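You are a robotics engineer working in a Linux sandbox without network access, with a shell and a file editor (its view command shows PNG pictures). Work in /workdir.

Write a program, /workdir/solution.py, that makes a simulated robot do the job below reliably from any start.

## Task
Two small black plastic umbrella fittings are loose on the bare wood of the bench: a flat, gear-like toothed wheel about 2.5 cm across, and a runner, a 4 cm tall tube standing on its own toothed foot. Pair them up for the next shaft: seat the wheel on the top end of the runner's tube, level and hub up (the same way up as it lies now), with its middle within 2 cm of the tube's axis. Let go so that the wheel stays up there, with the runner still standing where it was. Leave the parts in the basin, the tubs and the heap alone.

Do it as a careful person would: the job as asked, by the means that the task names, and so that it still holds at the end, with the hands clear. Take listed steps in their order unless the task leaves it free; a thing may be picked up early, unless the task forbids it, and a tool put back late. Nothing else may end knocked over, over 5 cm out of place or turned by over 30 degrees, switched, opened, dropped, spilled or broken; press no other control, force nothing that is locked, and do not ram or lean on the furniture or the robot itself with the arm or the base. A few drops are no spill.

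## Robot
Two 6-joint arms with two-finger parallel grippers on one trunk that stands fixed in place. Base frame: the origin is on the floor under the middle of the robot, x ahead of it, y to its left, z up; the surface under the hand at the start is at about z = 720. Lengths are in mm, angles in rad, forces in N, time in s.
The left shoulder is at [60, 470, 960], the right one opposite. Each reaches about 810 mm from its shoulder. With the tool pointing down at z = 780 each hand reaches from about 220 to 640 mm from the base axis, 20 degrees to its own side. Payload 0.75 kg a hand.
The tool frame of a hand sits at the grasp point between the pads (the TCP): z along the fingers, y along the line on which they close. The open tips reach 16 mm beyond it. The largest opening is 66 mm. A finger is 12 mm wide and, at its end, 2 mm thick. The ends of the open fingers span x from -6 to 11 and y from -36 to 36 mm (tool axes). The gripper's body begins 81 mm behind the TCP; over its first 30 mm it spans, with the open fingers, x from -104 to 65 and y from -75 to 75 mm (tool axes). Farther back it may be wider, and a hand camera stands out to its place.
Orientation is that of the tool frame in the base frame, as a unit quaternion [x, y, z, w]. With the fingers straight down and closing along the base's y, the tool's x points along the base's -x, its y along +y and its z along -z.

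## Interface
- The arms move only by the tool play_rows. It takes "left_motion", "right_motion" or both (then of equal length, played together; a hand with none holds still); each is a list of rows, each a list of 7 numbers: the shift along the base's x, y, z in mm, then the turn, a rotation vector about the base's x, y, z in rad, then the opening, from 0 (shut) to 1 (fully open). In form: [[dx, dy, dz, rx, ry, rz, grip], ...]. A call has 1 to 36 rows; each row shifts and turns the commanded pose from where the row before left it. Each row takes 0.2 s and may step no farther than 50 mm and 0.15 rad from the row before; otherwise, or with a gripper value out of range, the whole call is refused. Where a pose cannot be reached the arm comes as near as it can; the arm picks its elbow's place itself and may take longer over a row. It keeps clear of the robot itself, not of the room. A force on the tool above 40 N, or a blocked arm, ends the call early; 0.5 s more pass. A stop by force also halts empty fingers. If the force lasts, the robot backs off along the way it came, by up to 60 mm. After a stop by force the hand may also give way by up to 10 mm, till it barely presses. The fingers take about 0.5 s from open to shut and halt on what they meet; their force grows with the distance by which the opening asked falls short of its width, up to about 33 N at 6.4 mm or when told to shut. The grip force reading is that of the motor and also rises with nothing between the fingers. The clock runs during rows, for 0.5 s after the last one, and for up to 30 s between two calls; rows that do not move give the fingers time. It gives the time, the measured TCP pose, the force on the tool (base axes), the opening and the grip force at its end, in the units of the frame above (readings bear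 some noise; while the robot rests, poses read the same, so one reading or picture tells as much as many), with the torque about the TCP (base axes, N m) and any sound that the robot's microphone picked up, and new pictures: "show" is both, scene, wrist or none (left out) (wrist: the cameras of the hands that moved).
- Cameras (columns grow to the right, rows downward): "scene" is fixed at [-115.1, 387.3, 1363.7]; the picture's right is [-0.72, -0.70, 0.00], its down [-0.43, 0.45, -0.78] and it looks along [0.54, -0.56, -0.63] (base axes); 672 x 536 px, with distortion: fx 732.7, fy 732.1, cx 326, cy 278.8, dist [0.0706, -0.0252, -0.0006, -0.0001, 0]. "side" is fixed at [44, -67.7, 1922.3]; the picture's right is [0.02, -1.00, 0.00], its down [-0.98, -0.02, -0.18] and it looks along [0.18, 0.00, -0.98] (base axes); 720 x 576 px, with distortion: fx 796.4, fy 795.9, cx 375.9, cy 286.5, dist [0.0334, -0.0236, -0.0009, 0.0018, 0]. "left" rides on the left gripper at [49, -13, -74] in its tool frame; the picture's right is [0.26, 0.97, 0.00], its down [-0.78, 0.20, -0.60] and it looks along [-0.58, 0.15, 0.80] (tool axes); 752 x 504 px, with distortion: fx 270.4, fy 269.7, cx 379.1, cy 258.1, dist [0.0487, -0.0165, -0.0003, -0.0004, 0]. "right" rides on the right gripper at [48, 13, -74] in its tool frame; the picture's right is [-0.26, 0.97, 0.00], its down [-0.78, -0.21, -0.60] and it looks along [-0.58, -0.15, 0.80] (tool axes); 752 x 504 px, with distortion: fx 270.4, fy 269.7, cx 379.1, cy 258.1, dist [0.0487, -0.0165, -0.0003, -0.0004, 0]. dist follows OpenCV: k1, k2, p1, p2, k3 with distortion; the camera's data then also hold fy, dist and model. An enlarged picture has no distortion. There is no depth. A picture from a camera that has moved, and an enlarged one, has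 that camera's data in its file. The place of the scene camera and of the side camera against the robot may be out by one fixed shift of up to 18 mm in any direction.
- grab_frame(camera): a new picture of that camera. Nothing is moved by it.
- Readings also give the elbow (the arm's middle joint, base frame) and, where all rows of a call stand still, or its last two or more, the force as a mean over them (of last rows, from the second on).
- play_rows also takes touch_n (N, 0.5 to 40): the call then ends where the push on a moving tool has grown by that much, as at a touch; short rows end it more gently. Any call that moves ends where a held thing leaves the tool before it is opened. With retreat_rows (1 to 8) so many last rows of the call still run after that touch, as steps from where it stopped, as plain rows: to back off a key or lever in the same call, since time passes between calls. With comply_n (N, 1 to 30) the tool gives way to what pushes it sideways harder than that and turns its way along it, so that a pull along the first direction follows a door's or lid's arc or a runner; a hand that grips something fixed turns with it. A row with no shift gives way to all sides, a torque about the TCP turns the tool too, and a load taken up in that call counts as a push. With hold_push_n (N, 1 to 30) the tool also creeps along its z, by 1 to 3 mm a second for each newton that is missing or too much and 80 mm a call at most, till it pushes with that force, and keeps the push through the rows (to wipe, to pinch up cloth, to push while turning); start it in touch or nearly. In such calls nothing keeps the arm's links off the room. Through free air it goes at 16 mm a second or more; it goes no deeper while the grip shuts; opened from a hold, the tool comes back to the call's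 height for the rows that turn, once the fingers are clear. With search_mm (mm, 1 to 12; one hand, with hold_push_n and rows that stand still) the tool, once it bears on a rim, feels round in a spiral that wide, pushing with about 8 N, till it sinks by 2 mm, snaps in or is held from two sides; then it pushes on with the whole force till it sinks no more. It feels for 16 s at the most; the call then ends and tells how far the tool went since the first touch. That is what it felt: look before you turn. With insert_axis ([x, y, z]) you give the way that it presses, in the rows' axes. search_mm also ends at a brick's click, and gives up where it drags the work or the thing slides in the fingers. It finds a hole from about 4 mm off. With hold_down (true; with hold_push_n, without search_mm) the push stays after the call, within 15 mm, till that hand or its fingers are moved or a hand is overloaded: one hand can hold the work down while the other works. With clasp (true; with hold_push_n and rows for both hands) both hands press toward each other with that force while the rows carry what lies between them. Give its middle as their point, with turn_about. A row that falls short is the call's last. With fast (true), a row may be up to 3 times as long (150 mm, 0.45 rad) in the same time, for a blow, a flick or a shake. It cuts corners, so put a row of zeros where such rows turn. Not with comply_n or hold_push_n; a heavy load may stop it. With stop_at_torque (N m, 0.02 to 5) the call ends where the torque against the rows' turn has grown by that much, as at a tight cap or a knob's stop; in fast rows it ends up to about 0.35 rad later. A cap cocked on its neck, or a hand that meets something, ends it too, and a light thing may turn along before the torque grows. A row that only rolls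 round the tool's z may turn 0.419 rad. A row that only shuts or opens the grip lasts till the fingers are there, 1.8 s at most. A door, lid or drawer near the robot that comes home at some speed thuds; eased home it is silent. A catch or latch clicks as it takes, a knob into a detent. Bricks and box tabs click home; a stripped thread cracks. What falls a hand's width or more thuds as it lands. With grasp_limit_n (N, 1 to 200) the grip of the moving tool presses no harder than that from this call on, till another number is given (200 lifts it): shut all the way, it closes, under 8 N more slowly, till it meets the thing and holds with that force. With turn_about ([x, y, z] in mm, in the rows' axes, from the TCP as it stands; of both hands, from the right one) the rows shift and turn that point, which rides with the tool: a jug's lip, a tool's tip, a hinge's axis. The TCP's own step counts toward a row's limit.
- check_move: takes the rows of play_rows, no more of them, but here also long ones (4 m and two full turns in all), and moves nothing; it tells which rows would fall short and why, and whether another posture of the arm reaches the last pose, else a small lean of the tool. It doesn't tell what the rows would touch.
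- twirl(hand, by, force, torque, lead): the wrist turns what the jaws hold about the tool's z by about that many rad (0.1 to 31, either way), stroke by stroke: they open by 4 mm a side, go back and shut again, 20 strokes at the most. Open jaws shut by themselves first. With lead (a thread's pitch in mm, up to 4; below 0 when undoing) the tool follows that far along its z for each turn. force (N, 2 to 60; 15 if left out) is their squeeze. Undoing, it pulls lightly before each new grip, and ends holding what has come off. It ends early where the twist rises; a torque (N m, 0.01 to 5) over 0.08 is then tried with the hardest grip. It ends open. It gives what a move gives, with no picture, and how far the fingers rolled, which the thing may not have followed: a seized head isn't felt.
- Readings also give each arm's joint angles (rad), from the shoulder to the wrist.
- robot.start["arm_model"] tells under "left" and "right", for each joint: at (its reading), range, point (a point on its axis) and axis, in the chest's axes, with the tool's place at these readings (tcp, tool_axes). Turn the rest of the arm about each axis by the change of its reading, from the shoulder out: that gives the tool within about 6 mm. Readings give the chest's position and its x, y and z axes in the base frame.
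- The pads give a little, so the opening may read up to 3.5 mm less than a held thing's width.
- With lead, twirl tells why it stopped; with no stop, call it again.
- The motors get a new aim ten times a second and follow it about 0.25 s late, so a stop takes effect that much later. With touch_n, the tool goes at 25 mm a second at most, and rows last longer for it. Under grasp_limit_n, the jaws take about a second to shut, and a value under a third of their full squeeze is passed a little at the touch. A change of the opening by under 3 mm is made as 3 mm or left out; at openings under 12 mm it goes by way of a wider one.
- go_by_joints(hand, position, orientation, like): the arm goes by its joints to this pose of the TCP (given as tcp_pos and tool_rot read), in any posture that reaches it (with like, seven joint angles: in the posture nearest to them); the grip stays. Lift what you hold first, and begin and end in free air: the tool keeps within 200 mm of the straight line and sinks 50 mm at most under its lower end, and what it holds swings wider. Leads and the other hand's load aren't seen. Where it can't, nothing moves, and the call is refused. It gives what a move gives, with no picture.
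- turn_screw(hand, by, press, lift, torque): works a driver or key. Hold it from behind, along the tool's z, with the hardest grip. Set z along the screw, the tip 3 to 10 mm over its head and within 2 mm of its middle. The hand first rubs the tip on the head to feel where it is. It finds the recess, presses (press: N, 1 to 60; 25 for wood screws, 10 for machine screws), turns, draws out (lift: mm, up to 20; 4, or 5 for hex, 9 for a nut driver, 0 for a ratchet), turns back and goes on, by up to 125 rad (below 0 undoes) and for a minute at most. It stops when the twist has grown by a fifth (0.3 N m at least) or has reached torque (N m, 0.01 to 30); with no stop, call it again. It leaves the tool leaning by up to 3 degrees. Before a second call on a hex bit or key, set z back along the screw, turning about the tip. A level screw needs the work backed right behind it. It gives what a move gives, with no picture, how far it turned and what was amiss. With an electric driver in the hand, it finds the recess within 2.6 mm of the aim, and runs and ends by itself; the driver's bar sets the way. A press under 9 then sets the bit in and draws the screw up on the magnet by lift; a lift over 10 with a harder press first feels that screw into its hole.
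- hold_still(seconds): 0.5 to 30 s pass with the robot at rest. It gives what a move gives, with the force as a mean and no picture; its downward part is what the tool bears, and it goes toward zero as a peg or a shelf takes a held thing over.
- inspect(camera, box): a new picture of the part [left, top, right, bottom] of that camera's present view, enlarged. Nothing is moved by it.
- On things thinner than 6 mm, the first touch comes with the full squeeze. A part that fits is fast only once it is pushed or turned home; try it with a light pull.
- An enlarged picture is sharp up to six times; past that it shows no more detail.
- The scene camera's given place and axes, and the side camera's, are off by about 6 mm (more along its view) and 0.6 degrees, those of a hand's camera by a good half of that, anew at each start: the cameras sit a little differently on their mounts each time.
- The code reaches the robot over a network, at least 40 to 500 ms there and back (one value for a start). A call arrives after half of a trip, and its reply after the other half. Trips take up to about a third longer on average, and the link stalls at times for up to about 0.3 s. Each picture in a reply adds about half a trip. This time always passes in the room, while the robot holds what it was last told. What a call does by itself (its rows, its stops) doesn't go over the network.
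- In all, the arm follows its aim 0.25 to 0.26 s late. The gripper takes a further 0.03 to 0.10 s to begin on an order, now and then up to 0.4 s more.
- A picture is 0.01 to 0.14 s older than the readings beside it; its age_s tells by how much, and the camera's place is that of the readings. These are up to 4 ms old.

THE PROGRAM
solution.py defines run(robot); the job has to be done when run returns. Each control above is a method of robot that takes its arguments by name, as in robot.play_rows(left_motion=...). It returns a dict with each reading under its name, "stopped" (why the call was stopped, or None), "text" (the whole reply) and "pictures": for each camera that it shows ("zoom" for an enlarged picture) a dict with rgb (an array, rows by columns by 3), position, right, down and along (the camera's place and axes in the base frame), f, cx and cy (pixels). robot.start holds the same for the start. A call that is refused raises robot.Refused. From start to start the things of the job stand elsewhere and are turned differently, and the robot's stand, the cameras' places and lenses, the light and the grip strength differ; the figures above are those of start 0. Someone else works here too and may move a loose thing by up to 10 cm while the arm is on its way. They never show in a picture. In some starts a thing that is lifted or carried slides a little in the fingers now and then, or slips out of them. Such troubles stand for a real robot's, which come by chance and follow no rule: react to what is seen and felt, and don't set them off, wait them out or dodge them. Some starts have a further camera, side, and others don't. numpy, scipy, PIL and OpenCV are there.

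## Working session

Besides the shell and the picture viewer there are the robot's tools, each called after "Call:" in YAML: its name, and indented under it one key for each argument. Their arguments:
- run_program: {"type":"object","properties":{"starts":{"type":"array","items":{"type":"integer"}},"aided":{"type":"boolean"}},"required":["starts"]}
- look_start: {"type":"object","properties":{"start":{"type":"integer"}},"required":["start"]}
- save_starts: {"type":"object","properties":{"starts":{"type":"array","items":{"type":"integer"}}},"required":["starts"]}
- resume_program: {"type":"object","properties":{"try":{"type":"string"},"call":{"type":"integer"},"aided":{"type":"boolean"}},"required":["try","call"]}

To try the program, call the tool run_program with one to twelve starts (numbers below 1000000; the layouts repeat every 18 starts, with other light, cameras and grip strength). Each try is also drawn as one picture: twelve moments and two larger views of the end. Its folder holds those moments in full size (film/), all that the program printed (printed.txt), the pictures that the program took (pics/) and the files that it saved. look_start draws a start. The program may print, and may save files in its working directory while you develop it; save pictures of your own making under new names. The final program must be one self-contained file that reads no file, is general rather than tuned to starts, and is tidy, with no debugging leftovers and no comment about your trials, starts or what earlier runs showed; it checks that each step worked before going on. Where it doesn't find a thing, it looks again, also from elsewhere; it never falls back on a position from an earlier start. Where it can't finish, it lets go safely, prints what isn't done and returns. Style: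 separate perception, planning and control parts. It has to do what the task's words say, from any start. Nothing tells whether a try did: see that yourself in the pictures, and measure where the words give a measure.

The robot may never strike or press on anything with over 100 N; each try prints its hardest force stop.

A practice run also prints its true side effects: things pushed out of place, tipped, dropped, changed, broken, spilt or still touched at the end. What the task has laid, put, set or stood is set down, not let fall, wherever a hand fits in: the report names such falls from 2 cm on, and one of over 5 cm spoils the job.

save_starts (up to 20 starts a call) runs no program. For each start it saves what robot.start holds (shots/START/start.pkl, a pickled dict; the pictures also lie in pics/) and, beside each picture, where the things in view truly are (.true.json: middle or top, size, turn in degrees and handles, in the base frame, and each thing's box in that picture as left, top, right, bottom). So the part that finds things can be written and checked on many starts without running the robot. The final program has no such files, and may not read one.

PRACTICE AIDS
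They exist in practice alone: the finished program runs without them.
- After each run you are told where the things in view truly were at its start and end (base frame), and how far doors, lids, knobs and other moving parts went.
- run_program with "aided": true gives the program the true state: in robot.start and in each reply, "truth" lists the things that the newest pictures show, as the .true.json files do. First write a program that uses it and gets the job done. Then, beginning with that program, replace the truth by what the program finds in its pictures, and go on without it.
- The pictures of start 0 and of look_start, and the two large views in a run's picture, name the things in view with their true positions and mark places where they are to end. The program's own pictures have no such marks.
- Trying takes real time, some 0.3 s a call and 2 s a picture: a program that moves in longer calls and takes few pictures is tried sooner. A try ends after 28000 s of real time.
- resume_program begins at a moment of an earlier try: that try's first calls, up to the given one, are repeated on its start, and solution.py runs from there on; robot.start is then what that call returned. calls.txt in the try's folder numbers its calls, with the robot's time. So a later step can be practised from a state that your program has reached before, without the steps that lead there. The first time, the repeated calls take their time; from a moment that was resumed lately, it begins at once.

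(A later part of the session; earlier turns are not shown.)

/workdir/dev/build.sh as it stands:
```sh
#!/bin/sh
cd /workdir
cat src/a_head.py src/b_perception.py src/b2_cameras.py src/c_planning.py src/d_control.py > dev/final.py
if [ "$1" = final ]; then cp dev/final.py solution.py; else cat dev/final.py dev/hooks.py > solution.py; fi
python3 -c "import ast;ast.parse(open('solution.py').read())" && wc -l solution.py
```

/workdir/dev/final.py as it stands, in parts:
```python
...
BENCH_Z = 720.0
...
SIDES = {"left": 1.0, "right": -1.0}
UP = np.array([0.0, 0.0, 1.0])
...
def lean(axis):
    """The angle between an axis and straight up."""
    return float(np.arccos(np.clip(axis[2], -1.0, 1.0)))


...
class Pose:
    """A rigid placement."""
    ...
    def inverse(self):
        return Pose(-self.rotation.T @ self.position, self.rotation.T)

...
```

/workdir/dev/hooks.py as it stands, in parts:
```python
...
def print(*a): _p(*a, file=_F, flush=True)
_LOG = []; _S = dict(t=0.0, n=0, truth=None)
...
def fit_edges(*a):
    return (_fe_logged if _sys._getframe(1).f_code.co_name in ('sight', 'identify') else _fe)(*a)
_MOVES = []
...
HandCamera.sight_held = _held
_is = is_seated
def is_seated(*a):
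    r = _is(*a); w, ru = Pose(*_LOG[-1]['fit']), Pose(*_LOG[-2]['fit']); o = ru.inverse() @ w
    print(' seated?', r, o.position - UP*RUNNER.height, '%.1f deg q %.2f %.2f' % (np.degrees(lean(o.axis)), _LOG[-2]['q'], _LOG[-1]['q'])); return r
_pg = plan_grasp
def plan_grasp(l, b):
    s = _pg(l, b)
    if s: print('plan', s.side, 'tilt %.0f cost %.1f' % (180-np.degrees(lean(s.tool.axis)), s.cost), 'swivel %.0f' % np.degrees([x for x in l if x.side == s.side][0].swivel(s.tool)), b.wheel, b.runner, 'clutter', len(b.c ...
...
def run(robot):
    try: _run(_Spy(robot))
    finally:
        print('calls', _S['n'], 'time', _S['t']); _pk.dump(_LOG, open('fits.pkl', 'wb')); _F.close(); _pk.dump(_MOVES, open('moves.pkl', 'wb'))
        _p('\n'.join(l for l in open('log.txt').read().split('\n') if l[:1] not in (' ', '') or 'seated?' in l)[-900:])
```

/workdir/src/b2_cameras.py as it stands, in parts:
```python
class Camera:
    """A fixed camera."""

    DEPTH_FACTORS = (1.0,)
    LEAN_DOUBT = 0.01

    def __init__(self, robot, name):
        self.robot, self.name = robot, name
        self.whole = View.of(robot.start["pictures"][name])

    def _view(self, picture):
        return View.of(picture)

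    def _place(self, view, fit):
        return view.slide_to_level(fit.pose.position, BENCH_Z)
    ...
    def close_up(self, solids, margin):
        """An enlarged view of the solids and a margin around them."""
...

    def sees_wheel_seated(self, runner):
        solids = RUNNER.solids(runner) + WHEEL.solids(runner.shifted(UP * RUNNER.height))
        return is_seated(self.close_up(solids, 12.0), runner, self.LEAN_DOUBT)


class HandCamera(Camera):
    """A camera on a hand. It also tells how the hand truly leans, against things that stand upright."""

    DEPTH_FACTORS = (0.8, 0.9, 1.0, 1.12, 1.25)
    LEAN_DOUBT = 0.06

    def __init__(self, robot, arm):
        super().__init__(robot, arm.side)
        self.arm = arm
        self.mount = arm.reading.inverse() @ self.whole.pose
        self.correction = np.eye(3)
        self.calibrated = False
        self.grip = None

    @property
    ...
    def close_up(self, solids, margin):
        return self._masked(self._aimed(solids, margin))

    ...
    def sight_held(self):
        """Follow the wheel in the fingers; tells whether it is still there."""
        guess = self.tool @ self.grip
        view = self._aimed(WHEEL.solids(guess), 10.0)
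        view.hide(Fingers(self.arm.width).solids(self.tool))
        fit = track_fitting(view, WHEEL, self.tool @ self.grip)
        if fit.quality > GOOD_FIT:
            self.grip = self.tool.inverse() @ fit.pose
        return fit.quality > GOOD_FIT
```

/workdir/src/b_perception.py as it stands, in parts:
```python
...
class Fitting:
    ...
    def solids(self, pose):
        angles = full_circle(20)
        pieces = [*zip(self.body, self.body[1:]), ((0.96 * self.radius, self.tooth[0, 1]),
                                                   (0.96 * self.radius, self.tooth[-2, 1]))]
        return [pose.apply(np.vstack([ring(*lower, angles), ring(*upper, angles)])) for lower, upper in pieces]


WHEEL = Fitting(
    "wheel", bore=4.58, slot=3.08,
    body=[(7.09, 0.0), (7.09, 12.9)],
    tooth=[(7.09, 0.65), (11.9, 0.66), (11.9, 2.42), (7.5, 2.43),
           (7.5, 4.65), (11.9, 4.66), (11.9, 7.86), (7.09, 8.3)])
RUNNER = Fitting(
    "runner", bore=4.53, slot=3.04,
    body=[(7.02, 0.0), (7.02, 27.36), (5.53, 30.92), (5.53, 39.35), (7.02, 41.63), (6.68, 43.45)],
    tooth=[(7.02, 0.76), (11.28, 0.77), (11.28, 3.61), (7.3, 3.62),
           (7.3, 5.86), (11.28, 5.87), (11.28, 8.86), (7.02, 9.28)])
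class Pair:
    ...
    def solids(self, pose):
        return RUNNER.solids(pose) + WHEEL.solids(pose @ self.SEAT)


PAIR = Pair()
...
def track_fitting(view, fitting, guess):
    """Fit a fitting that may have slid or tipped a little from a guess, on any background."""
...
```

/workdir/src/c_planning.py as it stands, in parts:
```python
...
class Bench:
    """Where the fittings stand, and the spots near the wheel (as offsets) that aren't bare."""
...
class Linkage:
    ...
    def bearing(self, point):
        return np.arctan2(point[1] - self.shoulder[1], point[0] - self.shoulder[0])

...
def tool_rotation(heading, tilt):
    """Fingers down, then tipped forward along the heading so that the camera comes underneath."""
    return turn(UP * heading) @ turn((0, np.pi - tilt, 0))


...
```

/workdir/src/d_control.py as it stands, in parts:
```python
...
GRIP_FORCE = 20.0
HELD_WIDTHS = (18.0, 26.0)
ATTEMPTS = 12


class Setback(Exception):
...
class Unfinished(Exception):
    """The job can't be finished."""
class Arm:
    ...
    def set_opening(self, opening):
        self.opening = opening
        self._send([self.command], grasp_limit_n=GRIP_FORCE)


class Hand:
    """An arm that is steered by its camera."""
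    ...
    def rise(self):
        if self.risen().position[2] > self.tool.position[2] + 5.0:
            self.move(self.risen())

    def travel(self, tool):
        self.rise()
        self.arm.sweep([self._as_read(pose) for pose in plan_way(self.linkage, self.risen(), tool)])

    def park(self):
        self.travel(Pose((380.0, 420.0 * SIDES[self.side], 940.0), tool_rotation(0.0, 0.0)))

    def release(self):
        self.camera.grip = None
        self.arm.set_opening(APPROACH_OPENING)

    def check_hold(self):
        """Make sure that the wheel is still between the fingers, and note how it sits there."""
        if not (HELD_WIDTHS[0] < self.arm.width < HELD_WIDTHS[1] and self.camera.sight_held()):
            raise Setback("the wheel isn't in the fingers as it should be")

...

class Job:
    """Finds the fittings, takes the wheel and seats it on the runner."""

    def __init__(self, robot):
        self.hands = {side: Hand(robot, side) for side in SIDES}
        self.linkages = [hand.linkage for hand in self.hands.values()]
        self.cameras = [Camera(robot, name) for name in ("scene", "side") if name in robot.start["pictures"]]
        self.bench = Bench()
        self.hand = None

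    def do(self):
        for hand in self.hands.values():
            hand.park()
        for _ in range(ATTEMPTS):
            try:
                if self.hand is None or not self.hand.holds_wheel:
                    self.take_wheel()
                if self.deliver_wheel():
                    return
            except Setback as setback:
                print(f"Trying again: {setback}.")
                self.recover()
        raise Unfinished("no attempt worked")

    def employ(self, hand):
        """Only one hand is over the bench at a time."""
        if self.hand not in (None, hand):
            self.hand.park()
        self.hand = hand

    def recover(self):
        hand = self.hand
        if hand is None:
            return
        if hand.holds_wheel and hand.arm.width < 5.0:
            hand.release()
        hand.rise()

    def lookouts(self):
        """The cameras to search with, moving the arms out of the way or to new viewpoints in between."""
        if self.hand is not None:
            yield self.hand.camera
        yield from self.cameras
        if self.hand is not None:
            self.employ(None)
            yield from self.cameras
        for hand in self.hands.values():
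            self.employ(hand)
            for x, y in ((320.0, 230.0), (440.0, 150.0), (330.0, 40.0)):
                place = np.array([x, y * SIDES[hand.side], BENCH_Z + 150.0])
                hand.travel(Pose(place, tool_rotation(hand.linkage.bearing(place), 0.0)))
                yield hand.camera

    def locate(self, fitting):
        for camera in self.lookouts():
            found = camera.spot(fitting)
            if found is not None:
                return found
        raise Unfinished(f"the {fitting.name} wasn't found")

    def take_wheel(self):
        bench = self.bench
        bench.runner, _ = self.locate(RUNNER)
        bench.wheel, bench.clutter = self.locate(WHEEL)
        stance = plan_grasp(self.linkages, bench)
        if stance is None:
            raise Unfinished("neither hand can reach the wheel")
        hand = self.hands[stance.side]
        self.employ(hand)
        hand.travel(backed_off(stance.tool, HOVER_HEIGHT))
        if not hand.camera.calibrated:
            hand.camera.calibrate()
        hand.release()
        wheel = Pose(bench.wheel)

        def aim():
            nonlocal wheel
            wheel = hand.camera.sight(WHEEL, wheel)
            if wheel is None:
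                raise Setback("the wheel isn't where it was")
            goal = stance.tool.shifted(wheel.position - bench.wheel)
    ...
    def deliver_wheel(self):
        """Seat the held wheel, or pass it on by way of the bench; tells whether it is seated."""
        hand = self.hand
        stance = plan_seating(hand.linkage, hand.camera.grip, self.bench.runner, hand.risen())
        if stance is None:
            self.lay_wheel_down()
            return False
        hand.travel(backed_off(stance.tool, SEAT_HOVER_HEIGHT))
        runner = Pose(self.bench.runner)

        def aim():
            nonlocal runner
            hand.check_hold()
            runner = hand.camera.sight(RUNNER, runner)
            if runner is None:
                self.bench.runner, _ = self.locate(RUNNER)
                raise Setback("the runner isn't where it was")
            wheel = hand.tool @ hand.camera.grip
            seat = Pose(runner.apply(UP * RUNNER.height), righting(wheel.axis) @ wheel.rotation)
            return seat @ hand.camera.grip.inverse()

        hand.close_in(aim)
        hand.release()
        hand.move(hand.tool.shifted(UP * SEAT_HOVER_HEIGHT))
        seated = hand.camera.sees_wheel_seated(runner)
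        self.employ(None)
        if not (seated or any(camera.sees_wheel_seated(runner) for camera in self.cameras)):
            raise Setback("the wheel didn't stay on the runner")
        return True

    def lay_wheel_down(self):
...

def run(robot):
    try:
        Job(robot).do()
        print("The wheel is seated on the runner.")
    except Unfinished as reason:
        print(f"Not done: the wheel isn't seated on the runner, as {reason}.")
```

```bash
cd /workdir; python3 - <<'EOF'
p='src/b2_cameras.py'; s=open(p).read()
s=s.replace('''    DEPTH_FACTORS = (1.0,)
    LEAN_DOUBT = 0.01
''','''    DEPTH_FACTORS = (1.0,)
    LEAN_DOUBT = 0.01
    PLACE_DOUBT = 30.0
''')
s=s.replace('''    LEAN_DOUBT = 0.06
''','''    LEAN_DOUBT = 0.06
    PLACE_DOUBT = 12.0
''')
old=s[s.index('    def sees_wheel_seated'):s.index('class HandCamera')]
new='''    def sees_wheel_seated(self, runner):
        view = self.close_up(PAIR.solids(runner), self.PLACE_DOUBT)
        return is_seated(view, runner, self.PLACE_DOUBT, self.LEAN_DOUBT)


'''
s=s.replace(old,new)
s=s.replace("fit = track_fitting(view, WHEEL, self.tool @ self.grip)","fit = track_fitting(view, WHEEL, guess)")
open(p,'w').write(s)

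p='src/d_control.py'; s=open(p).read()
s=s.replace("HELD_WIDTHS = (18.0, 26.0)\n","LEAST_HELD_WIDTH = 5.0\n")
s=s.replace("if not (HELD_WIDTHS[0] < self.arm.width < HELD_WIDTHS[1] and self.camera.sight_held()):","if self.arm.width < LEAST_HELD_WIDTH or not self.camera.sight_held():")
old=s[s.index('class Job:'):s.index('    def locate(')]
new='''class Job:
    """Finds the fittings, takes the wheel and seats it on the runner."""

    def __init__(self, robot):
        self.setbacks = (Setback, robot.Refused)
        self.hands = {side: Hand(robot, side) for side in SIDES}
        self.linkages = [hand.linkage for hand in self.hands.values()]
        self.cameras = [Camera(robot, name) for name in ("scene", "side") if name in robot.start["pictures"]]
        self.bench = Bench()
        self.hand = None

    @property
    def holding(self):
        return self.hand is not None and self.hand.holds_wheel

    def do(self):
        for _ in range(ATTEMPTS):
            try:
                self.get_ready()
                if not self.holding:
                    self.take_wheel()
                if self.deliver_wheel():
                    return
            except self.setbacks as setback:
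                print(f"Trying again: {setback}.")
        raise Unfinished("no attempt worked")

    def withdraw(self):
        """Put down what is held and take the hands away."""
        try:
            if self.holding:
                self.lay_wheel_down()
            self.employ(None)
        except (Unfinished, *self.setbacks) as setback:
            print(f"The hand couldn't withdraw: {setback}.")

    def employ(self, hand):
        """Only one hand is over the bench at a time."""
        if self.hand not in (None, hand):
            self.hand.park()
        self.hand = hand

    def get_ready(self):
        """Clear the view of the bench or, in the middle of the work, find out what the hand still holds."""
        if self.hand is None:
            for hand in self.hands.values():
                hand.park()
            return
        if self.holding:
            self.hand.arm.set_opening(0.0)
            if self.hand.arm.width < LEAST_HELD_WIDTH:
                self.hand.release()
            elif not self.hand.camera.sight_held():
                self.lay_wheel_down()
        self.hand.rise()

    def lookouts(self):
        """The cameras to search with, moving the arms out of the way or to new viewpoints in between."""
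        if self.hand is not None:
            yield self.hand.camera
        yield from self.cameras
        if self.hand is not None and not self.holding:
            self.employ(None)
            yield from self.cameras
        for hand in [self.hand] if self.holding else self.hands.values():
            self.employ(hand)
            for x, y in VIEWPOINTS:
                place = np.array([x, y * SIDES[hand.side], BENCH_Z + 150.0])
                hand.travel(Pose(place, tool_rotation(hand.linkage.bearing(place), 0.0)))
                yield hand.camera
                yield from self.cameras

'''
s=s.replace(old,new)
s=s.replace("ATTEMPTS = 12\n","ATTEMPTS = 12\nVIEWPOINTS = ((320.0, 230.0), (440.0, 150.0), (330.0, 40.0))\n")
s=s.replace('''        if not (seated or any(camera.sees_wheel_seated(runner) for camera in self.cameras)):
''','''        if not (any(camera.sees_wheel_seated(runner) for camera in self.cameras) or seated):
''')
old=s[s.index('def run(robot):'):]
new='''def run(robot):
    job = Job(robot)
    try:
        job.do()
        print("The wheel is seated on the runner.")
    except Unfinished as reason:
        job.withdraw()
        print(f"Not done: the wheel isn't seated on the runner, as {reason}.")
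'''
s=s.replace(old,new)
open(p,'w').write(s)

p='dev/hooks.py'; s=open(p).read()
old=s[s.index('_is = is_seated'):s.index('_pg = plan_grasp')]
new='''_is = is_seated
def is_seated(*a):
    n = len(_LOG); r = _is(*a)
    if len(_LOG) < n + 2: print(' seated?', r, 'no outline'); return r
    w, ru = Pose(*_LOG[-2]['fit']), Pose(*_LOG[-1]['fit']); o = ru.inverse() @ w
    print(' seated?', r, o.position - UP*RUNNER.height, '%.1f deg q %.2f %.2f' % (np.degrees(lean(o.axis)), _LOG[-2]['q'], _LOG[-1]['q'])); return r
'''
s=s.replace(old,new).replace("in ('sight', 'identify')","in ('sight', 'identify', 'is_seated')")
s=s.replace("[-900:])","[-600:])")
open(p,'w').write(s)
EOF
dev/build.sh
```

```text
1337 solution.py
```

Call:
run_program:
  starts: [36,37,38,39,40,41,42,43,44,45,46,47]

```text
start 36: the program ran to its end; ended at 61 s after 42 calls; force stops 0; side effects: none; picture: runs/013_start36/film.png
truly, at the start (base frame, mm): fallen notch middle [248.0, 31.0, 726.0], turned 15.0 degrees; upright runner in the heap middle [370.0, -78.0, 742.0], turned 119.0 degrees; umbrella rib middle [475.0, 84.0, 721.0], turned -90.0 degrees; umbrella rib middle [493.0, 80.0, 721.0], turned -90.0 degrees; umbrella rib middle [509.0, 76.0, 721.0], turned -90.0 degrees; umbrella rib middle [527.0, 84.0, 721.0], turned -90.0 degrees; umbrella rib middle [543.0, 80.0, 721.0], turned -90.0 degrees; spare end of the long tie wire middle [475.0, -246.0, 720.0], turned to -0.0 degrees (shut -130.0, open 130.0); spare end of the long tie wire middle [475.0, -229.0, 720.0], turned to 0.0 degrees (shut -130.0, open 130.0); spare end of the long tie wire middle [476.0, -264.0, 720.0], turned 91.0 degrees; umbrella rib middle [561.0, 76.0, 721.0], turned -90.0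 degrees; spare end of the long tie wire middle [495.0, -246.0, 720.0], turned to -0.0 degrees (shut -130.0, open 130.0); spare end of the long tie wire middle [496.0, -264.0, 720.0], turned 91.0 degrees; umbrella rib middle [577.0, 84.0, 721.0], turned -90.0 degrees; umbrella rib middle [595.0, 80.0, 721.0], turned -90.0 degrees; stretcher middle [478.0, -61.0, 721.0], turned to 0.0 degrees (shut 0.0, open 165.0)
truly, at the end (base frame, mm): fallen notch middle [370.0, -78.0, 770.0], turned 82.0 degrees; upright runner in the heap middle [370.0, -78.0, 742.0], turned 119.0 degrees; handle of the blue end nippers middle [504.0, -493.0, 725.0], turned to 15.0 degrees (shut 0.0, open 15.0); blue end nippers middle [522.0, -500.0, 725.0], turned -118.0 degrees; spare end of the long tie wire middle [476.0, -264.0, 720.0], turned 91.0 degrees; spare end of the long tie wire middle [496.0, -264.0, 720.0], turned 91.0 degrees; spare end of the long tie wire middle [475.0, -246.0, 720.0], turned to -0.0 degrees (shut -130.0, open 130.0); spare end of the long tie wire middle [495.0, -246.0, 720.0], turned to -0.0 degrees (shut -130.0, open 130.0); spare end of the long tie wire middle [475.0, -229.0, 720.0], turned to 0.0 degrees (shut -130.0, open 130.0); threaded umbrella rib middle [287.0, 672.0, 722.0], turned 95.0 degrees; threaded umbrella rib middle [282.0, 672.0, 722.0], turned 95.0 degrees; threaded umbrella rib middle [277.0, 671.0, 722.0], turned 95.0 degrees; threaded umbrella rib middle [272.0, 671.0, 722.0], turned 95.0 degrees; threaded umbrella rib middle [267.0, 670.0, 722.0], turned 95.0 degrees; threaded umbrella rib middle [263.0, 670.0, 722.0], turned 95.0 degrees; threaded umbrella rib middle [258.0, 669.0, 722.0], turned 95.0 degrees
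truly, parts that move: spare end of the long tie wire turns from -130 (shut) to 130 (open) degrees: -0 at the start, -0 to -0 on the way, -0 at the end; spare end of the long tie wire turns from -130 (shut) to 130 (open) degrees: 0 at the start, 0 to 0 on the way, 0 at the end; spare end of the long tie wire turns from -130 (shut) to 130 (open) degrees: -0 at the start, -0 to -0 on the way, -0 at the end; stretcher turns from 0 (shut) to 165 (open) degrees: 0 at the start, 0 to 0 on the way, 0 at the end; spare end of the tie wire of the set turns from -130 (shut) to 130 (open) degrees: -0 at the start, -0 to -0 on the way, -0 at the end; spare end of the tie wire of the set turns from -130 (shut) to 130 (open) degrees: -0 at the start, -0 to -0 on the way, -0 at the end; stretcher turns from 0 (shut) to 165 (open) degrees: 0 at the start, 0 to 0 on the way, 0 at the end; stretcher turns from 0 (shut) to 165 (open) degrees: 0 at the start, 0 to 0 on the way, 0 at the end
plan left tilt 36 cost 1.8 swivel -91 [240.5  33.8 720. ] [365.3 -78.8 720. ] clutter 0
 seated? True [0.3 0.6 0.3] 0.4 deg q 0.53 0.50
 seated? True [-2.2 -1.  -4.2] 0.1 deg q 0.59 0.49
The wheel is seated on the runner.
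calls 42 time 60.2

start 37: the program ran to its end; ended at 61 s after 43 calls; force stops 0; side effects: none; picture: runs/013_start37/film.png
truly, at the start (base frame, mm): fallen notch middle [309.0, 212.0, 726.0], turned -18.0 degrees; upright runner in the heap middle [364.0, 74.0, 742.0], turned 75.0 degrees; spare end of the tie wire of the set middle [256.0, 452.0, 721.0], turned -175.0 degrees; stretcher middle [478.0, -11.0, 721.0], turned to 0.0 degrees (shut 0.0, open 165.0); spare end of the tie wire of the set middle [239.0, 450.0, 721.0], turned to -0.0 degrees (shut -130.0, open 130.0); spare end of the tie wire of the set middle [223.0, 449.0, 721.0], turned to -0.0 degrees (shut -130.0, open 130.0); stretcher middle [496.0, -15.0, 721.0], turned to 0.0 degrees (shut 0.0, open 165.0); stretcher middle [512.0, -19.0, 721.0], turned to 0.0 degrees (shut 0.0, open 165.0); umbrella rib middle [475.0, 133.0, 721.0], turned -90.0 degrees; stretcher middle [530.0, -11.0, 721.0], turned to 0.0 degrees (shut 0.0, open 165.0); umbrella rib middle [493.0, 129.0, 721.0], turned -90.0 degrees; stretcher middle [546.0, -15.0, 721.0], turned to 0.0 degrees (shut 0.0, open 165.0); umbrella rib middle [509.0, 125.0, 721.0], turned -90.0 degrees; stretcher middle [564.0, -19.0, 721.0], turned to 0.0 degrees (shut 0.0, open 165.0); umbrella rib middle [527.0, 133.0, 721.0], turned -90.0 degrees; stretcher middle [580.0, -11.0, 721.0], turned to 0.0 degrees (shut 0.0, open 165.0)
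truly, at the end (base frame, mm): fallen notch middle [365.0, 73.0, 770.0], turned 21.0 degrees; upright runner in the heap middle [364.0, 74.0, 742.0], turned 75.0 degrees; spare end of the tie wire of the set middle [256.0, 452.0, 721.0], turned -175.0 degrees; handle of the blue end nippers middle [504.0, -443.0, 725.0], turned to 15.0 degrees (shut 0.0, open 15.0); spare end of the tie wire of the set middle [239.0, 450.0, 721.0], turned to -0.0 degrees (shut -130.0, open 130.0); blue end nippers middle [522.0, -450.0, 725.0], turned -118.0 degrees; spare end of the tie wire of the set middle [223.0, 449.0, 721.0], turned to -0.0 degrees (shut -130.0, open 130.0); umbrella handle middle [637.0, 390.0, 732.0], turned -177.0 degrees; green tub middle [670.0, -390.0, 753.0], turned -90.0 degrees; yellow tub middle [670.0, -520.0, 753.0], turned -90.0 degrees; umbrella rib middle [475.0, 133.0, 721.0], turned -90.0 degrees; umbrella rib middle [493.0, 129.0, 721.0], turned -90.0 degrees; threaded umbrella rib middle [287.0, 722.0, 722.0], turned 95.0 degrees; umbrella rib middle [509.0, 125.0, 721.0], turned -90.0 degrees; threaded umbrella rib middle [282.0, 721.0, 722.0], turned 95.0 degrees; umbrella rib middle [527.0, 133.0, 721.0], turned -90.0 degrees
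truly, parts that move: stretcher turns from 0 (shut) to 165 (open) degrees: 0 at the start, 0 to 0 on the way, 0 at the end; spare end of the tie wire of the set turns from -130 (shut) to 130 (open) degrees: -0 at the start, -0 to -0 on the way, -0 at the end; spare end of the tie wire of the set turns from -130 (shut) to 130 (open) degrees: -0 at the start, -0 to -0 on the way, -0 at the end; stretcher turns from 0 (shut) to 165 (open) degrees: 0 at the start, 0 to 0 on the way, 0 at the end; stretcher turns from 0 (shut) to 165 (open) degrees: 0 at the start, 0 to 0 on the way, 0 at the end; stretcher turns from 0 (shut) to 165 (open) degrees: 0 at the start, 0 to 0 on the way, 0 at the end; stretcher turns from 0 (shut) to 165 (open) degrees: 0 at the start, 0 to 0 on the way, 0 at the end; stretcher turns from 0 (shut) to 165 (open) degrees: 0 at the start, 0 to 0 on the way, 0 at the end
plan left tilt 18 cost 1.2 swivel -75 [311.7 213.  720. ] [367.   73.8 720. ] clutter 0
 seated? True [ 1.7 -0.8 -0.1] 0.5 deg q 0.55 0.48
 seated? True [ 0.7  1.  -1.7] 0.2 deg q 0.57 0.46
The wheel is seated on the runner.
calls 43 time 60.9

start 38: the program ran to its end; ended at 66 s after 44 calls; force stops 0; side effects: none; picture: runs/013_start38/film.png
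truly, at the start (base frame, mm): fallen notch middle [454.0, 1.0, 726.0], turned 168.0 degrees; upright runner in the heap middle [488.0, -56.0, 742.0], turned 125.0 degrees; spare end of the long tie wire middle [525.0, -229.0, 720.0], turned to 0.0 degrees (shut -130.0, open 130.0); stretcher middle [528.0, -61.0, 721.0], turned to 0.0 degrees (shut 0.0, open 165.0); spare end of the long tie wire middle [525.0, -246.0, 720.0], turned to -0.0 degrees (shut -130.0, open 130.0); spare end of the long tie wire middle [545.0, -229.0, 720.0], turned to 0.0 degrees (shut -130.0, open 130.0); stretcher middle [546.0, -65.0, 721.0], turned to 0.0 degrees (shut 0.0, open 165.0); spare end of the long tie wire middle [525.0, -264.0, 720.0], turned 91.0 degrees; spare end of the long tie wire middle [545.0, -246.0, 720.0], turned to -0.0 degrees (shut -130.0, open 130.0); stretcher middle [562.0, -69.0, 721.0], turned to 0.0 degrees (shut 0.0, open 165.0); spare end of the long tie wire middle [545.0, -264.0, 720.0], turned 91.0 degrees; umbrella rib middle [525.0, 83.0, 721.0], turned -90.0 degrees; stretcher middle [580.0, -61.0, 721.0], turned to 0.0 degrees (shut 0.0, open 165.0); umbrella rib middle [543.0, 79.0, 721.0], turned -90.0 degrees; stretcher middle [596.0, -65.0, 721.0], turned to 0.0 degrees (shut 0.0, open 165.0); umbrella rib middle [559.0, 75.0, 721.0], turned -90.0 degrees
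truly, at the end (base frame, mm): fallen notch middle [487.0, -57.0, 770.0], turned 177.0 degrees; upright runner in the heap middle [488.0, -56.0, 742.0], turned 125.0 degrees; spare end of the tie wire of the set middle [306.0, 402.0, 721.0], turned -175.0 degrees; spare end of the tie wire of the set middle [289.0, 400.0, 721.0], turned to -0.0 degrees (shut -130.0, open 130.0); spare end of the tie wire of the set middle [273.0, 399.0, 721.0], turned to -0.0 degrees (shut -130.0, open 130.0); handle of the blue end nippers middle [554.0, -493.0, 725.0], turned to 15.0 degrees (shut 0.0, open 15.0); blue end nippers middle [572.0, -500.0, 725.0], turned -118.0 degrees; spare end of the long tie wire middle [525.0, -264.0, 720.0], turned 91.0 degrees; spare end of the long tie wire middle [525.0, -246.0, 720.0], turned to -0.0 degrees (shut -130.0, open 130.0); spare end of the long tie wire middle [545.0, -264.0, 720.0], turned 91.0 degrees; spare end of the long tie wire middle [545.0, -246.0, 720.0], turned to -0.0 degrees (shut -130.0, open 130.0); spare end of the long tie wire middle [525.0, -229.0, 720.0], turned to 0.0 degrees (shut -130.0, open 130.0); spare end of the long tie wire middle [545.0, -229.0, 720.0], turned to 0.0 degrees (shut -130.0, open 130.0); threaded umbrella rib middle [337.0, 672.0, 722.0], turned 95.0 degrees; threaded umbrella rib middle [332.0, 671.0, 722.0], turned 95.0 degrees; threaded umbrella rib middle [327.0, 671.0, 722.0], turned 95.0 degrees
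truly, parts that move: spare end of the long tie wire turns from -130 (shut) to 130 (open) degrees: 0 at the start, 0 to 0 on the way, 0 at the end; stretcher turns from 0 (shut) to 165 (open) degrees: 0 at the start, 0 to 0 on the way, 0 at the end; spare end of the long tie wire turns from -130 (shut) to 130 (open) degrees: -0 at the start, -0 to -0 on the way, -0 at the end; spare end of the long tie wire turns from -130 (shut) to 130 (open) degrees: 0 at the start, 0 to 0 on the way, 0 at the end; stretcher turns from 0 (shut) to 165 (open) degrees: 0 at the start, 0 to 0 on the way, 0 at the end; spare end of the long tie wire turns from -130 (shut) to 130 (open) degrees: -0 at the start, -0 to -0 on the way, -0 at the end; stretcher turns from 0 (shut) to 165 (open) degrees: 0 at the start, 0 to 0 on the way, 0 at the end; stretcher turns from 0 (shut) to 165 (open) degrees: 0 at the start, 0 to 0 on the way, 0 at the end
plan right tilt 24 cost 2.1 swivel -30 [454.9  -0.9 720. ] [488.8 -58.5 720. ] clutter 0
 seated? True [-1.6  1.3  0. ] 0.2 deg q 0.53 0.48
 seated? True [-3.  -0.  -1.2] 0.3 deg q 0.57 0.51
The wheel is seated on the runner.
calls 44 time 65.3

start 39: the program ran to its end; ended at 127 s after 91 calls; force stops 0; side effects: fallen notch0 tipped; fallen notch0 was dropped, not set down; picture: runs/013_start39/film.png
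truly, at the start (base frame, mm): fallen notch middle [344.0, 147.0, 726.0], turned 114.0 degrees; upright runner in the heap middle [501.0, 2.0, 742.0], turned 28.0 degrees; umbrella rib middle [525.0, 83.0, 721.0], turned -90.0 degrees; umbrella rib middle [543.0, 79.0, 721.0], turned -90.0 degrees; umbrella rib middle [559.0, 75.0, 721.0], turned -90.0 degrees; umbrella rib middle [577.0, 83.0, 721.0], turned -90.0 degrees; spare end of the tie wire of the set middle [306.0, 402.0, 721.0], turned -175.0 degrees; stretcher middle [528.0, -61.0, 721.0], turned to 0.0 degrees (shut 0.0, open 165.0); umbrella rib middle [593.0, 79.0, 721.0], turned -90.0 degrees; stretcher middle [546.0, -65.0, 721.0], turned to 0.0 degrees (shut 0.0, open 165.0); umbrella rib middle [611.0, 75.0, 721.0], turned -90.0 degrees; umbrella rib middle [627.0, 83.0, 721.0], turned -90.0 degrees; stretcher middle [562.0, -69.0, 721.0], turned to 0.0 degrees (shut 0.0, open 165.0); umbrella handle middle [687.0, 340.0, 732.0], turned -177.0 degrees; umbrella rib middle [645.0, 79.0, 721.0], turned -90.0 degrees; stretcher middle [580.0, -61.0, 721.0], turned to 0.0 degrees (shut 0.0, open 165.0)
truly, at the end (base frame, mm): fallen notch middle [486.0, -10.0, 728.0], turned 42.0 degrees; upright runner in the heap middle [501.0, 2.0, 742.0], turned 28.0 degrees; handle of the blue end nippers middle [554.0, -493.0, 725.0], turned to 15.0 degrees (shut 0.0, open 15.0); blue end nippers middle [572.0, -500.0, 725.0], turned -118.0 degrees; threaded umbrella rib middle [337.0, 672.0, 722.0], turned 95.0 degrees; threaded umbrella rib middle [332.0, 671.0, 722.0], turned 95.0 degrees; threaded umbrella rib middle [327.0, 671.0, 722.0], turned 95.0 degrees; threaded umbrella rib middle [323.0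, 671.0, 722.0], turned 95.0 degrees; threaded umbrella rib middle [318.0, 670.0, 722.0], turned 95.0 degrees; threaded umbrella rib middle [313.0, 670.0, 722.0], turned 95.0 degrees; threaded umbrella rib middle [308.0, 669.0, 722.0], turned 95.0 degrees; threaded umbrella rib middle [303.0, 669.0, 722.0], turned 95.0 degrees; umbrella handle middle [687.0, 340.0, 732.0], turned -177.0 degrees; green tub middle [720.0, -440.0, 753.0], turned -90.0 degrees; yellow tub middle [720.0, -570.0, 753.0], turned -90.0 degrees; umbrella rib middle [525.0, 83.0, 721.0], turned -90.0 degrees
truly, parts that move: stretcher turns from 0 (shut) to 165 (open) degrees: 0 at the start, 0 to 0 on the way, 0 at the end; stretcher turns from 0 (shut) to 165 (open) degrees: 0 at the start, 0 to 0 on the way, 0 at the end; stretcher turns from 0 (shut) to 165 (open) degrees: 0 at the start, 0 to 0 on the way, 0 at the end; stretcher turns from 0 (shut) to 165 (open) degrees: 0 at the start, 0 to 0 on the way, 0 at the end; stretcher turns from 0 (shut) to 165 (open) degrees: 0 at the start, 0 to 0 on the way, 0 at the end; handle of the blue end nippers turns from 0 (shut) to 15 (open) degrees: 15 at the start, 15 to 15 on the way, 15 at the end; stretcher turns from 0 (shut) to 165 (open) degrees: 0 at the start, 0 to 0 on the way, 0 at the end; stretcher turns from 0 (shut) to 165 (open) degrees: 0 at the start, 0 to 0 on the way, 0 at the end
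plan left tilt 30 cost 0.6 swivel -61 [341.  137.6 720. ] [499.   -6.8 720. ] clutter 0
STOPPED 24 stopped in row 12 (left hand): the held thing left the tool; the commanded pose is now the measured one
Trying again: the left arm was stopped: stopped in row 12 (left hand): the held thing left the tool; the commanded pose is now the measured one.
Not done: the wheel isn't seated on the runner, as the wheel wasn't found.
calls 91 time 126.4

start 40: the program ran to its end; ended at 58 s after 43 calls; force stops 0; side effects: none; picture: runs/013_start40/film.png
truly, at the start (base frame, mm): fallen notch middle [489.0, 29.0, 726.0], turned 110.0 degrees; upright runner in the heap middle [455.0, -68.0, 742.0], turned 115.0 degrees; umbrella rib middle [525.0, 83.0, 721.0], turned -90.0 degrees; umbrella rib middle [543.0, 79.0, 721.0], turned -90.0 degrees; umbrella rib middle [559.0, 75.0, 721.0], turned -90.0 degrees; umbrella rib middle [577.0, 83.0, 721.0], turned -90.0 degrees; umbrella rib middle [593.0, 79.0, 721.0], turned -90.0 degrees; spare end of the long tie wire middle [525.0, -229.0, 720.0], turned to 0.0 degrees (shut -130.0, open 130.0); spare end of the long tie wire middle [525.0, -246.0, 720.0], turned to -0.0 degrees (shut -130.0, open 130.0); spare end of the long tie wire middle [525.0, -264.0, 720.0], turned 91.0 degrees; umbrella rib middle [611.0, 75.0, 721.0], turned -90.0 degrees; spare end of the long tie wire middle [545.0, -229.0, 720.0], turned to 0.0 degrees (shut -130.0, open 130.0); spare end of the long tie wire middle [545.0, -246.0, 720.0], turned to -0.0 degrees (shut -130.0, open 130.0); spare end of the long tie wire middle [545.0, -264.0, 720.0], turned 91.0 degrees; umbrella rib middle [627.0, 83.0, 721.0],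 turned -90.0 degrees; stretcher middle [528.0, -61.0, 721.0], turned to 0.0 degrees (shut 0.0, open 165.0)
truly, at the end (base frame, mm): fallen notch middle [455.0, -68.0, 770.0], turned 132.0 degrees; upright runner in the heap middle [455.0, -68.0, 742.0], turned 115.0 degrees; handle of the blue end nippers middle [554.0, -493.0, 725.0], turned to 15.0 degrees (shut 0.0, open 15.0); blue end nippers middle [572.0, -500.0, 725.0], turned -118.0 degrees; spare end of the long tie wire middle [525.0, -264.0, 720.0], turned 91.0 degrees; spare end of the long tie wire middle [525.0, -246.0, 720.0], turned to -0.0 degrees (shut -130.0, open 130.0); spare end of the long tie wire middle [545.0, -264.0, 720.0], turned 91.0 degrees; spare end of the long tie wire middle [525.0, -229.0, 720.0], turned to 0.0 degrees (shut -130.0, open 130.0); spare end of the long tie wire middle [545.0, -246.0, 720.0], turned to -0.0 degrees (shut -130.0, open 130.0); spare end of the long tie wire middle [565.0, -264.0, 720.0], turned 91.0 degrees; spare end of the long tie wire middle [545.0, -229.0, 720.0], turned to 0.0 degrees (shut -130.0, open 130.0); spare end of the long tie wire middle [565.0, -246.0, 720.0], turned to -0.0 degrees (shut -130.0, open 130.0); spare end of the long tie wire middle [565.0, -229.0, 720.0], turned to 0.0 degrees (shut -130.0, open 130.0); umbrella handle middle [687.0, 340.0, 732.0], turned -177.0 degrees; green tub middle [720.0, -440.0, 753.0], turned -90.0 degrees; yellow tub middle [720.0, -570.0, 753.0], turned -90.0 degrees
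truly, parts that move: spare end of the long tie wire turns from -130 (shut) to 130 (open) degrees: 0 at the start, 0 to 0 on the way, 0 at the end; spare end of the long tie wire turns from -130 (shut) to 130 (open) degrees: -0 at the start, -0 to -0 on the way, -0 at the end; spare end of the long tie wire turns from -130 (shut) to 130 (open) degrees: 0 at the start, 0 to 0 on the way, 0 at the end; spare end of the long tie wire turns from -130 (shut) to 130 (open) degrees: -0 at the start, -0 to -0 on the way, -0 at the end; stretcher turns from 0 (shut) to 165 (open) degrees: 0 at the start, 0 to 0 on the way, 0 at the end; spare end of the long tie wire turns from -130 (shut) to 130 (open) degrees: 0 at the start, 0 to 0 on the way, 0 at the end; spare end of the long tie wire turns from -130 (shut) to 130 (open) degrees: -0 at the start, -0 to -0 on the way, -0 at the end; spare end of the tie wire of the set turns from -130 (shut) to 130 (open) degrees: -0 at the start, -0 to -0 on the way, -0 at the end
plan left tilt 30 cost 0.7 swivel -30 [480.6  26.4 720. ] [446.  -73.3 720. ] clutter 0
 seated? True [ 0.6  0.1 -0.1] 0.3 deg q 0.53 0.50
 seated? True [-2.8  0.9 -3.2] 0.3 deg q 0.59 0.48
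The wheel is seated on the runner.
calls 43 time 57.6

start 41: the program ran to its end; ended at 60 s after 46 calls; force stops 0; side effects: none; picture: runs/013_start41/film.png
truly, at the start (base frame, mm): fallen notch middle [434.0, 4.0, 726.0], turned -102.0 degrees; upright runner in the heap middle [392.0, -170.0, 742.0], turned 122.0 degrees; handle of the blue end nippers middle [604.0, -493.0, 725.0], turned to 15.0 degrees (shut 0.0, open 15.0); stretcher middle [578.0, -61.0, 721.0], turned to 0.0 degrees (shut 0.0, open 165.0); stretcher middle [596.0, -65.0, 721.0], turned to 0.0 degrees (shut 0.0, open 165.0); stretcher middle [612.0, -69.0, 721.0], turned to 0.0 degrees (shut 0.0, open 165.0); blue end nippers middle [622.0, -500.0, 725.0], turned -118.0 degrees; stretcher middle [630.0, -61.0, 721.0], turned to 0.0 degrees (shut 0.0, open 165.0); stretcher middle [646.0, -65.0, 721.0], turned to 0.0 degrees (shut 0.0, open 165.0); stretcher middle [664.0, -69.0, 721.0], turned to 0.0 degrees (shut 0.0, open 165.0); umbrella rib middle [575.0, 84.0, 721.0], turned -90.0 degrees; white tub middle [800.0, -310.0, 753.0], turned -90.0 degrees; stretcher middle [680.0, -61.0, 721.0], turned to 0.0 degrees (shut 0.0, open 165.0); green tub middle [770.0, -440.0, 753.0], turned -90.0 degrees; stretcher middle [698.0, -65.0, 721.0], turned to 0.0 degrees (shut 0.0, open 165.0); umbrella rib middle [593.0, 80.0, 721.0], turned -90.0 degrees
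truly, at the end (base frame, mm): fallen notch middle [394.0, -169.0, 770.0], turned -74.0 degrees; upright runner in the heap middle [392.0, -170.0, 742.0], turned 122.0 degrees; handle of the blue end nippers middle [604.0, -493.0, 725.0], turned to 15.0 degrees (shut 0.0, open 15.0); threaded umbrella rib middle [358.0, 669.0, 722.0], turned 95.0 degrees; threaded umbrella rib middle [353.0, 669.0, 722.0], turned 95.0 degrees; threaded umbrella rib middle [363.0, 670.0, 722.0], turned 95.0 degrees; threaded umbrella rib middle [367.0, 670.0, 722.0], turned 95.0 degrees; threaded umbrella rib middle [372.0, 671.0, 722.0], turned 95.0 degrees; threaded umbrella rib middle [377.0, 671.0, 722.0], turned 95.0 degrees; threaded umbrella rib middle [382.0, 672.0, 722.0], turned 95.0 degrees; threaded umbrella rib middle [387.0, 672.0, 722.0], turned 95.0 degrees; blue end nippers middle [622.0, -500.0, 725.0], turned -118.0 degrees; umbrella handle middle [737.0, 341.0, 732.0], turned -177.0 degrees; green tub middle [770.0, -440.0, 753.0], turned -90.0 degrees
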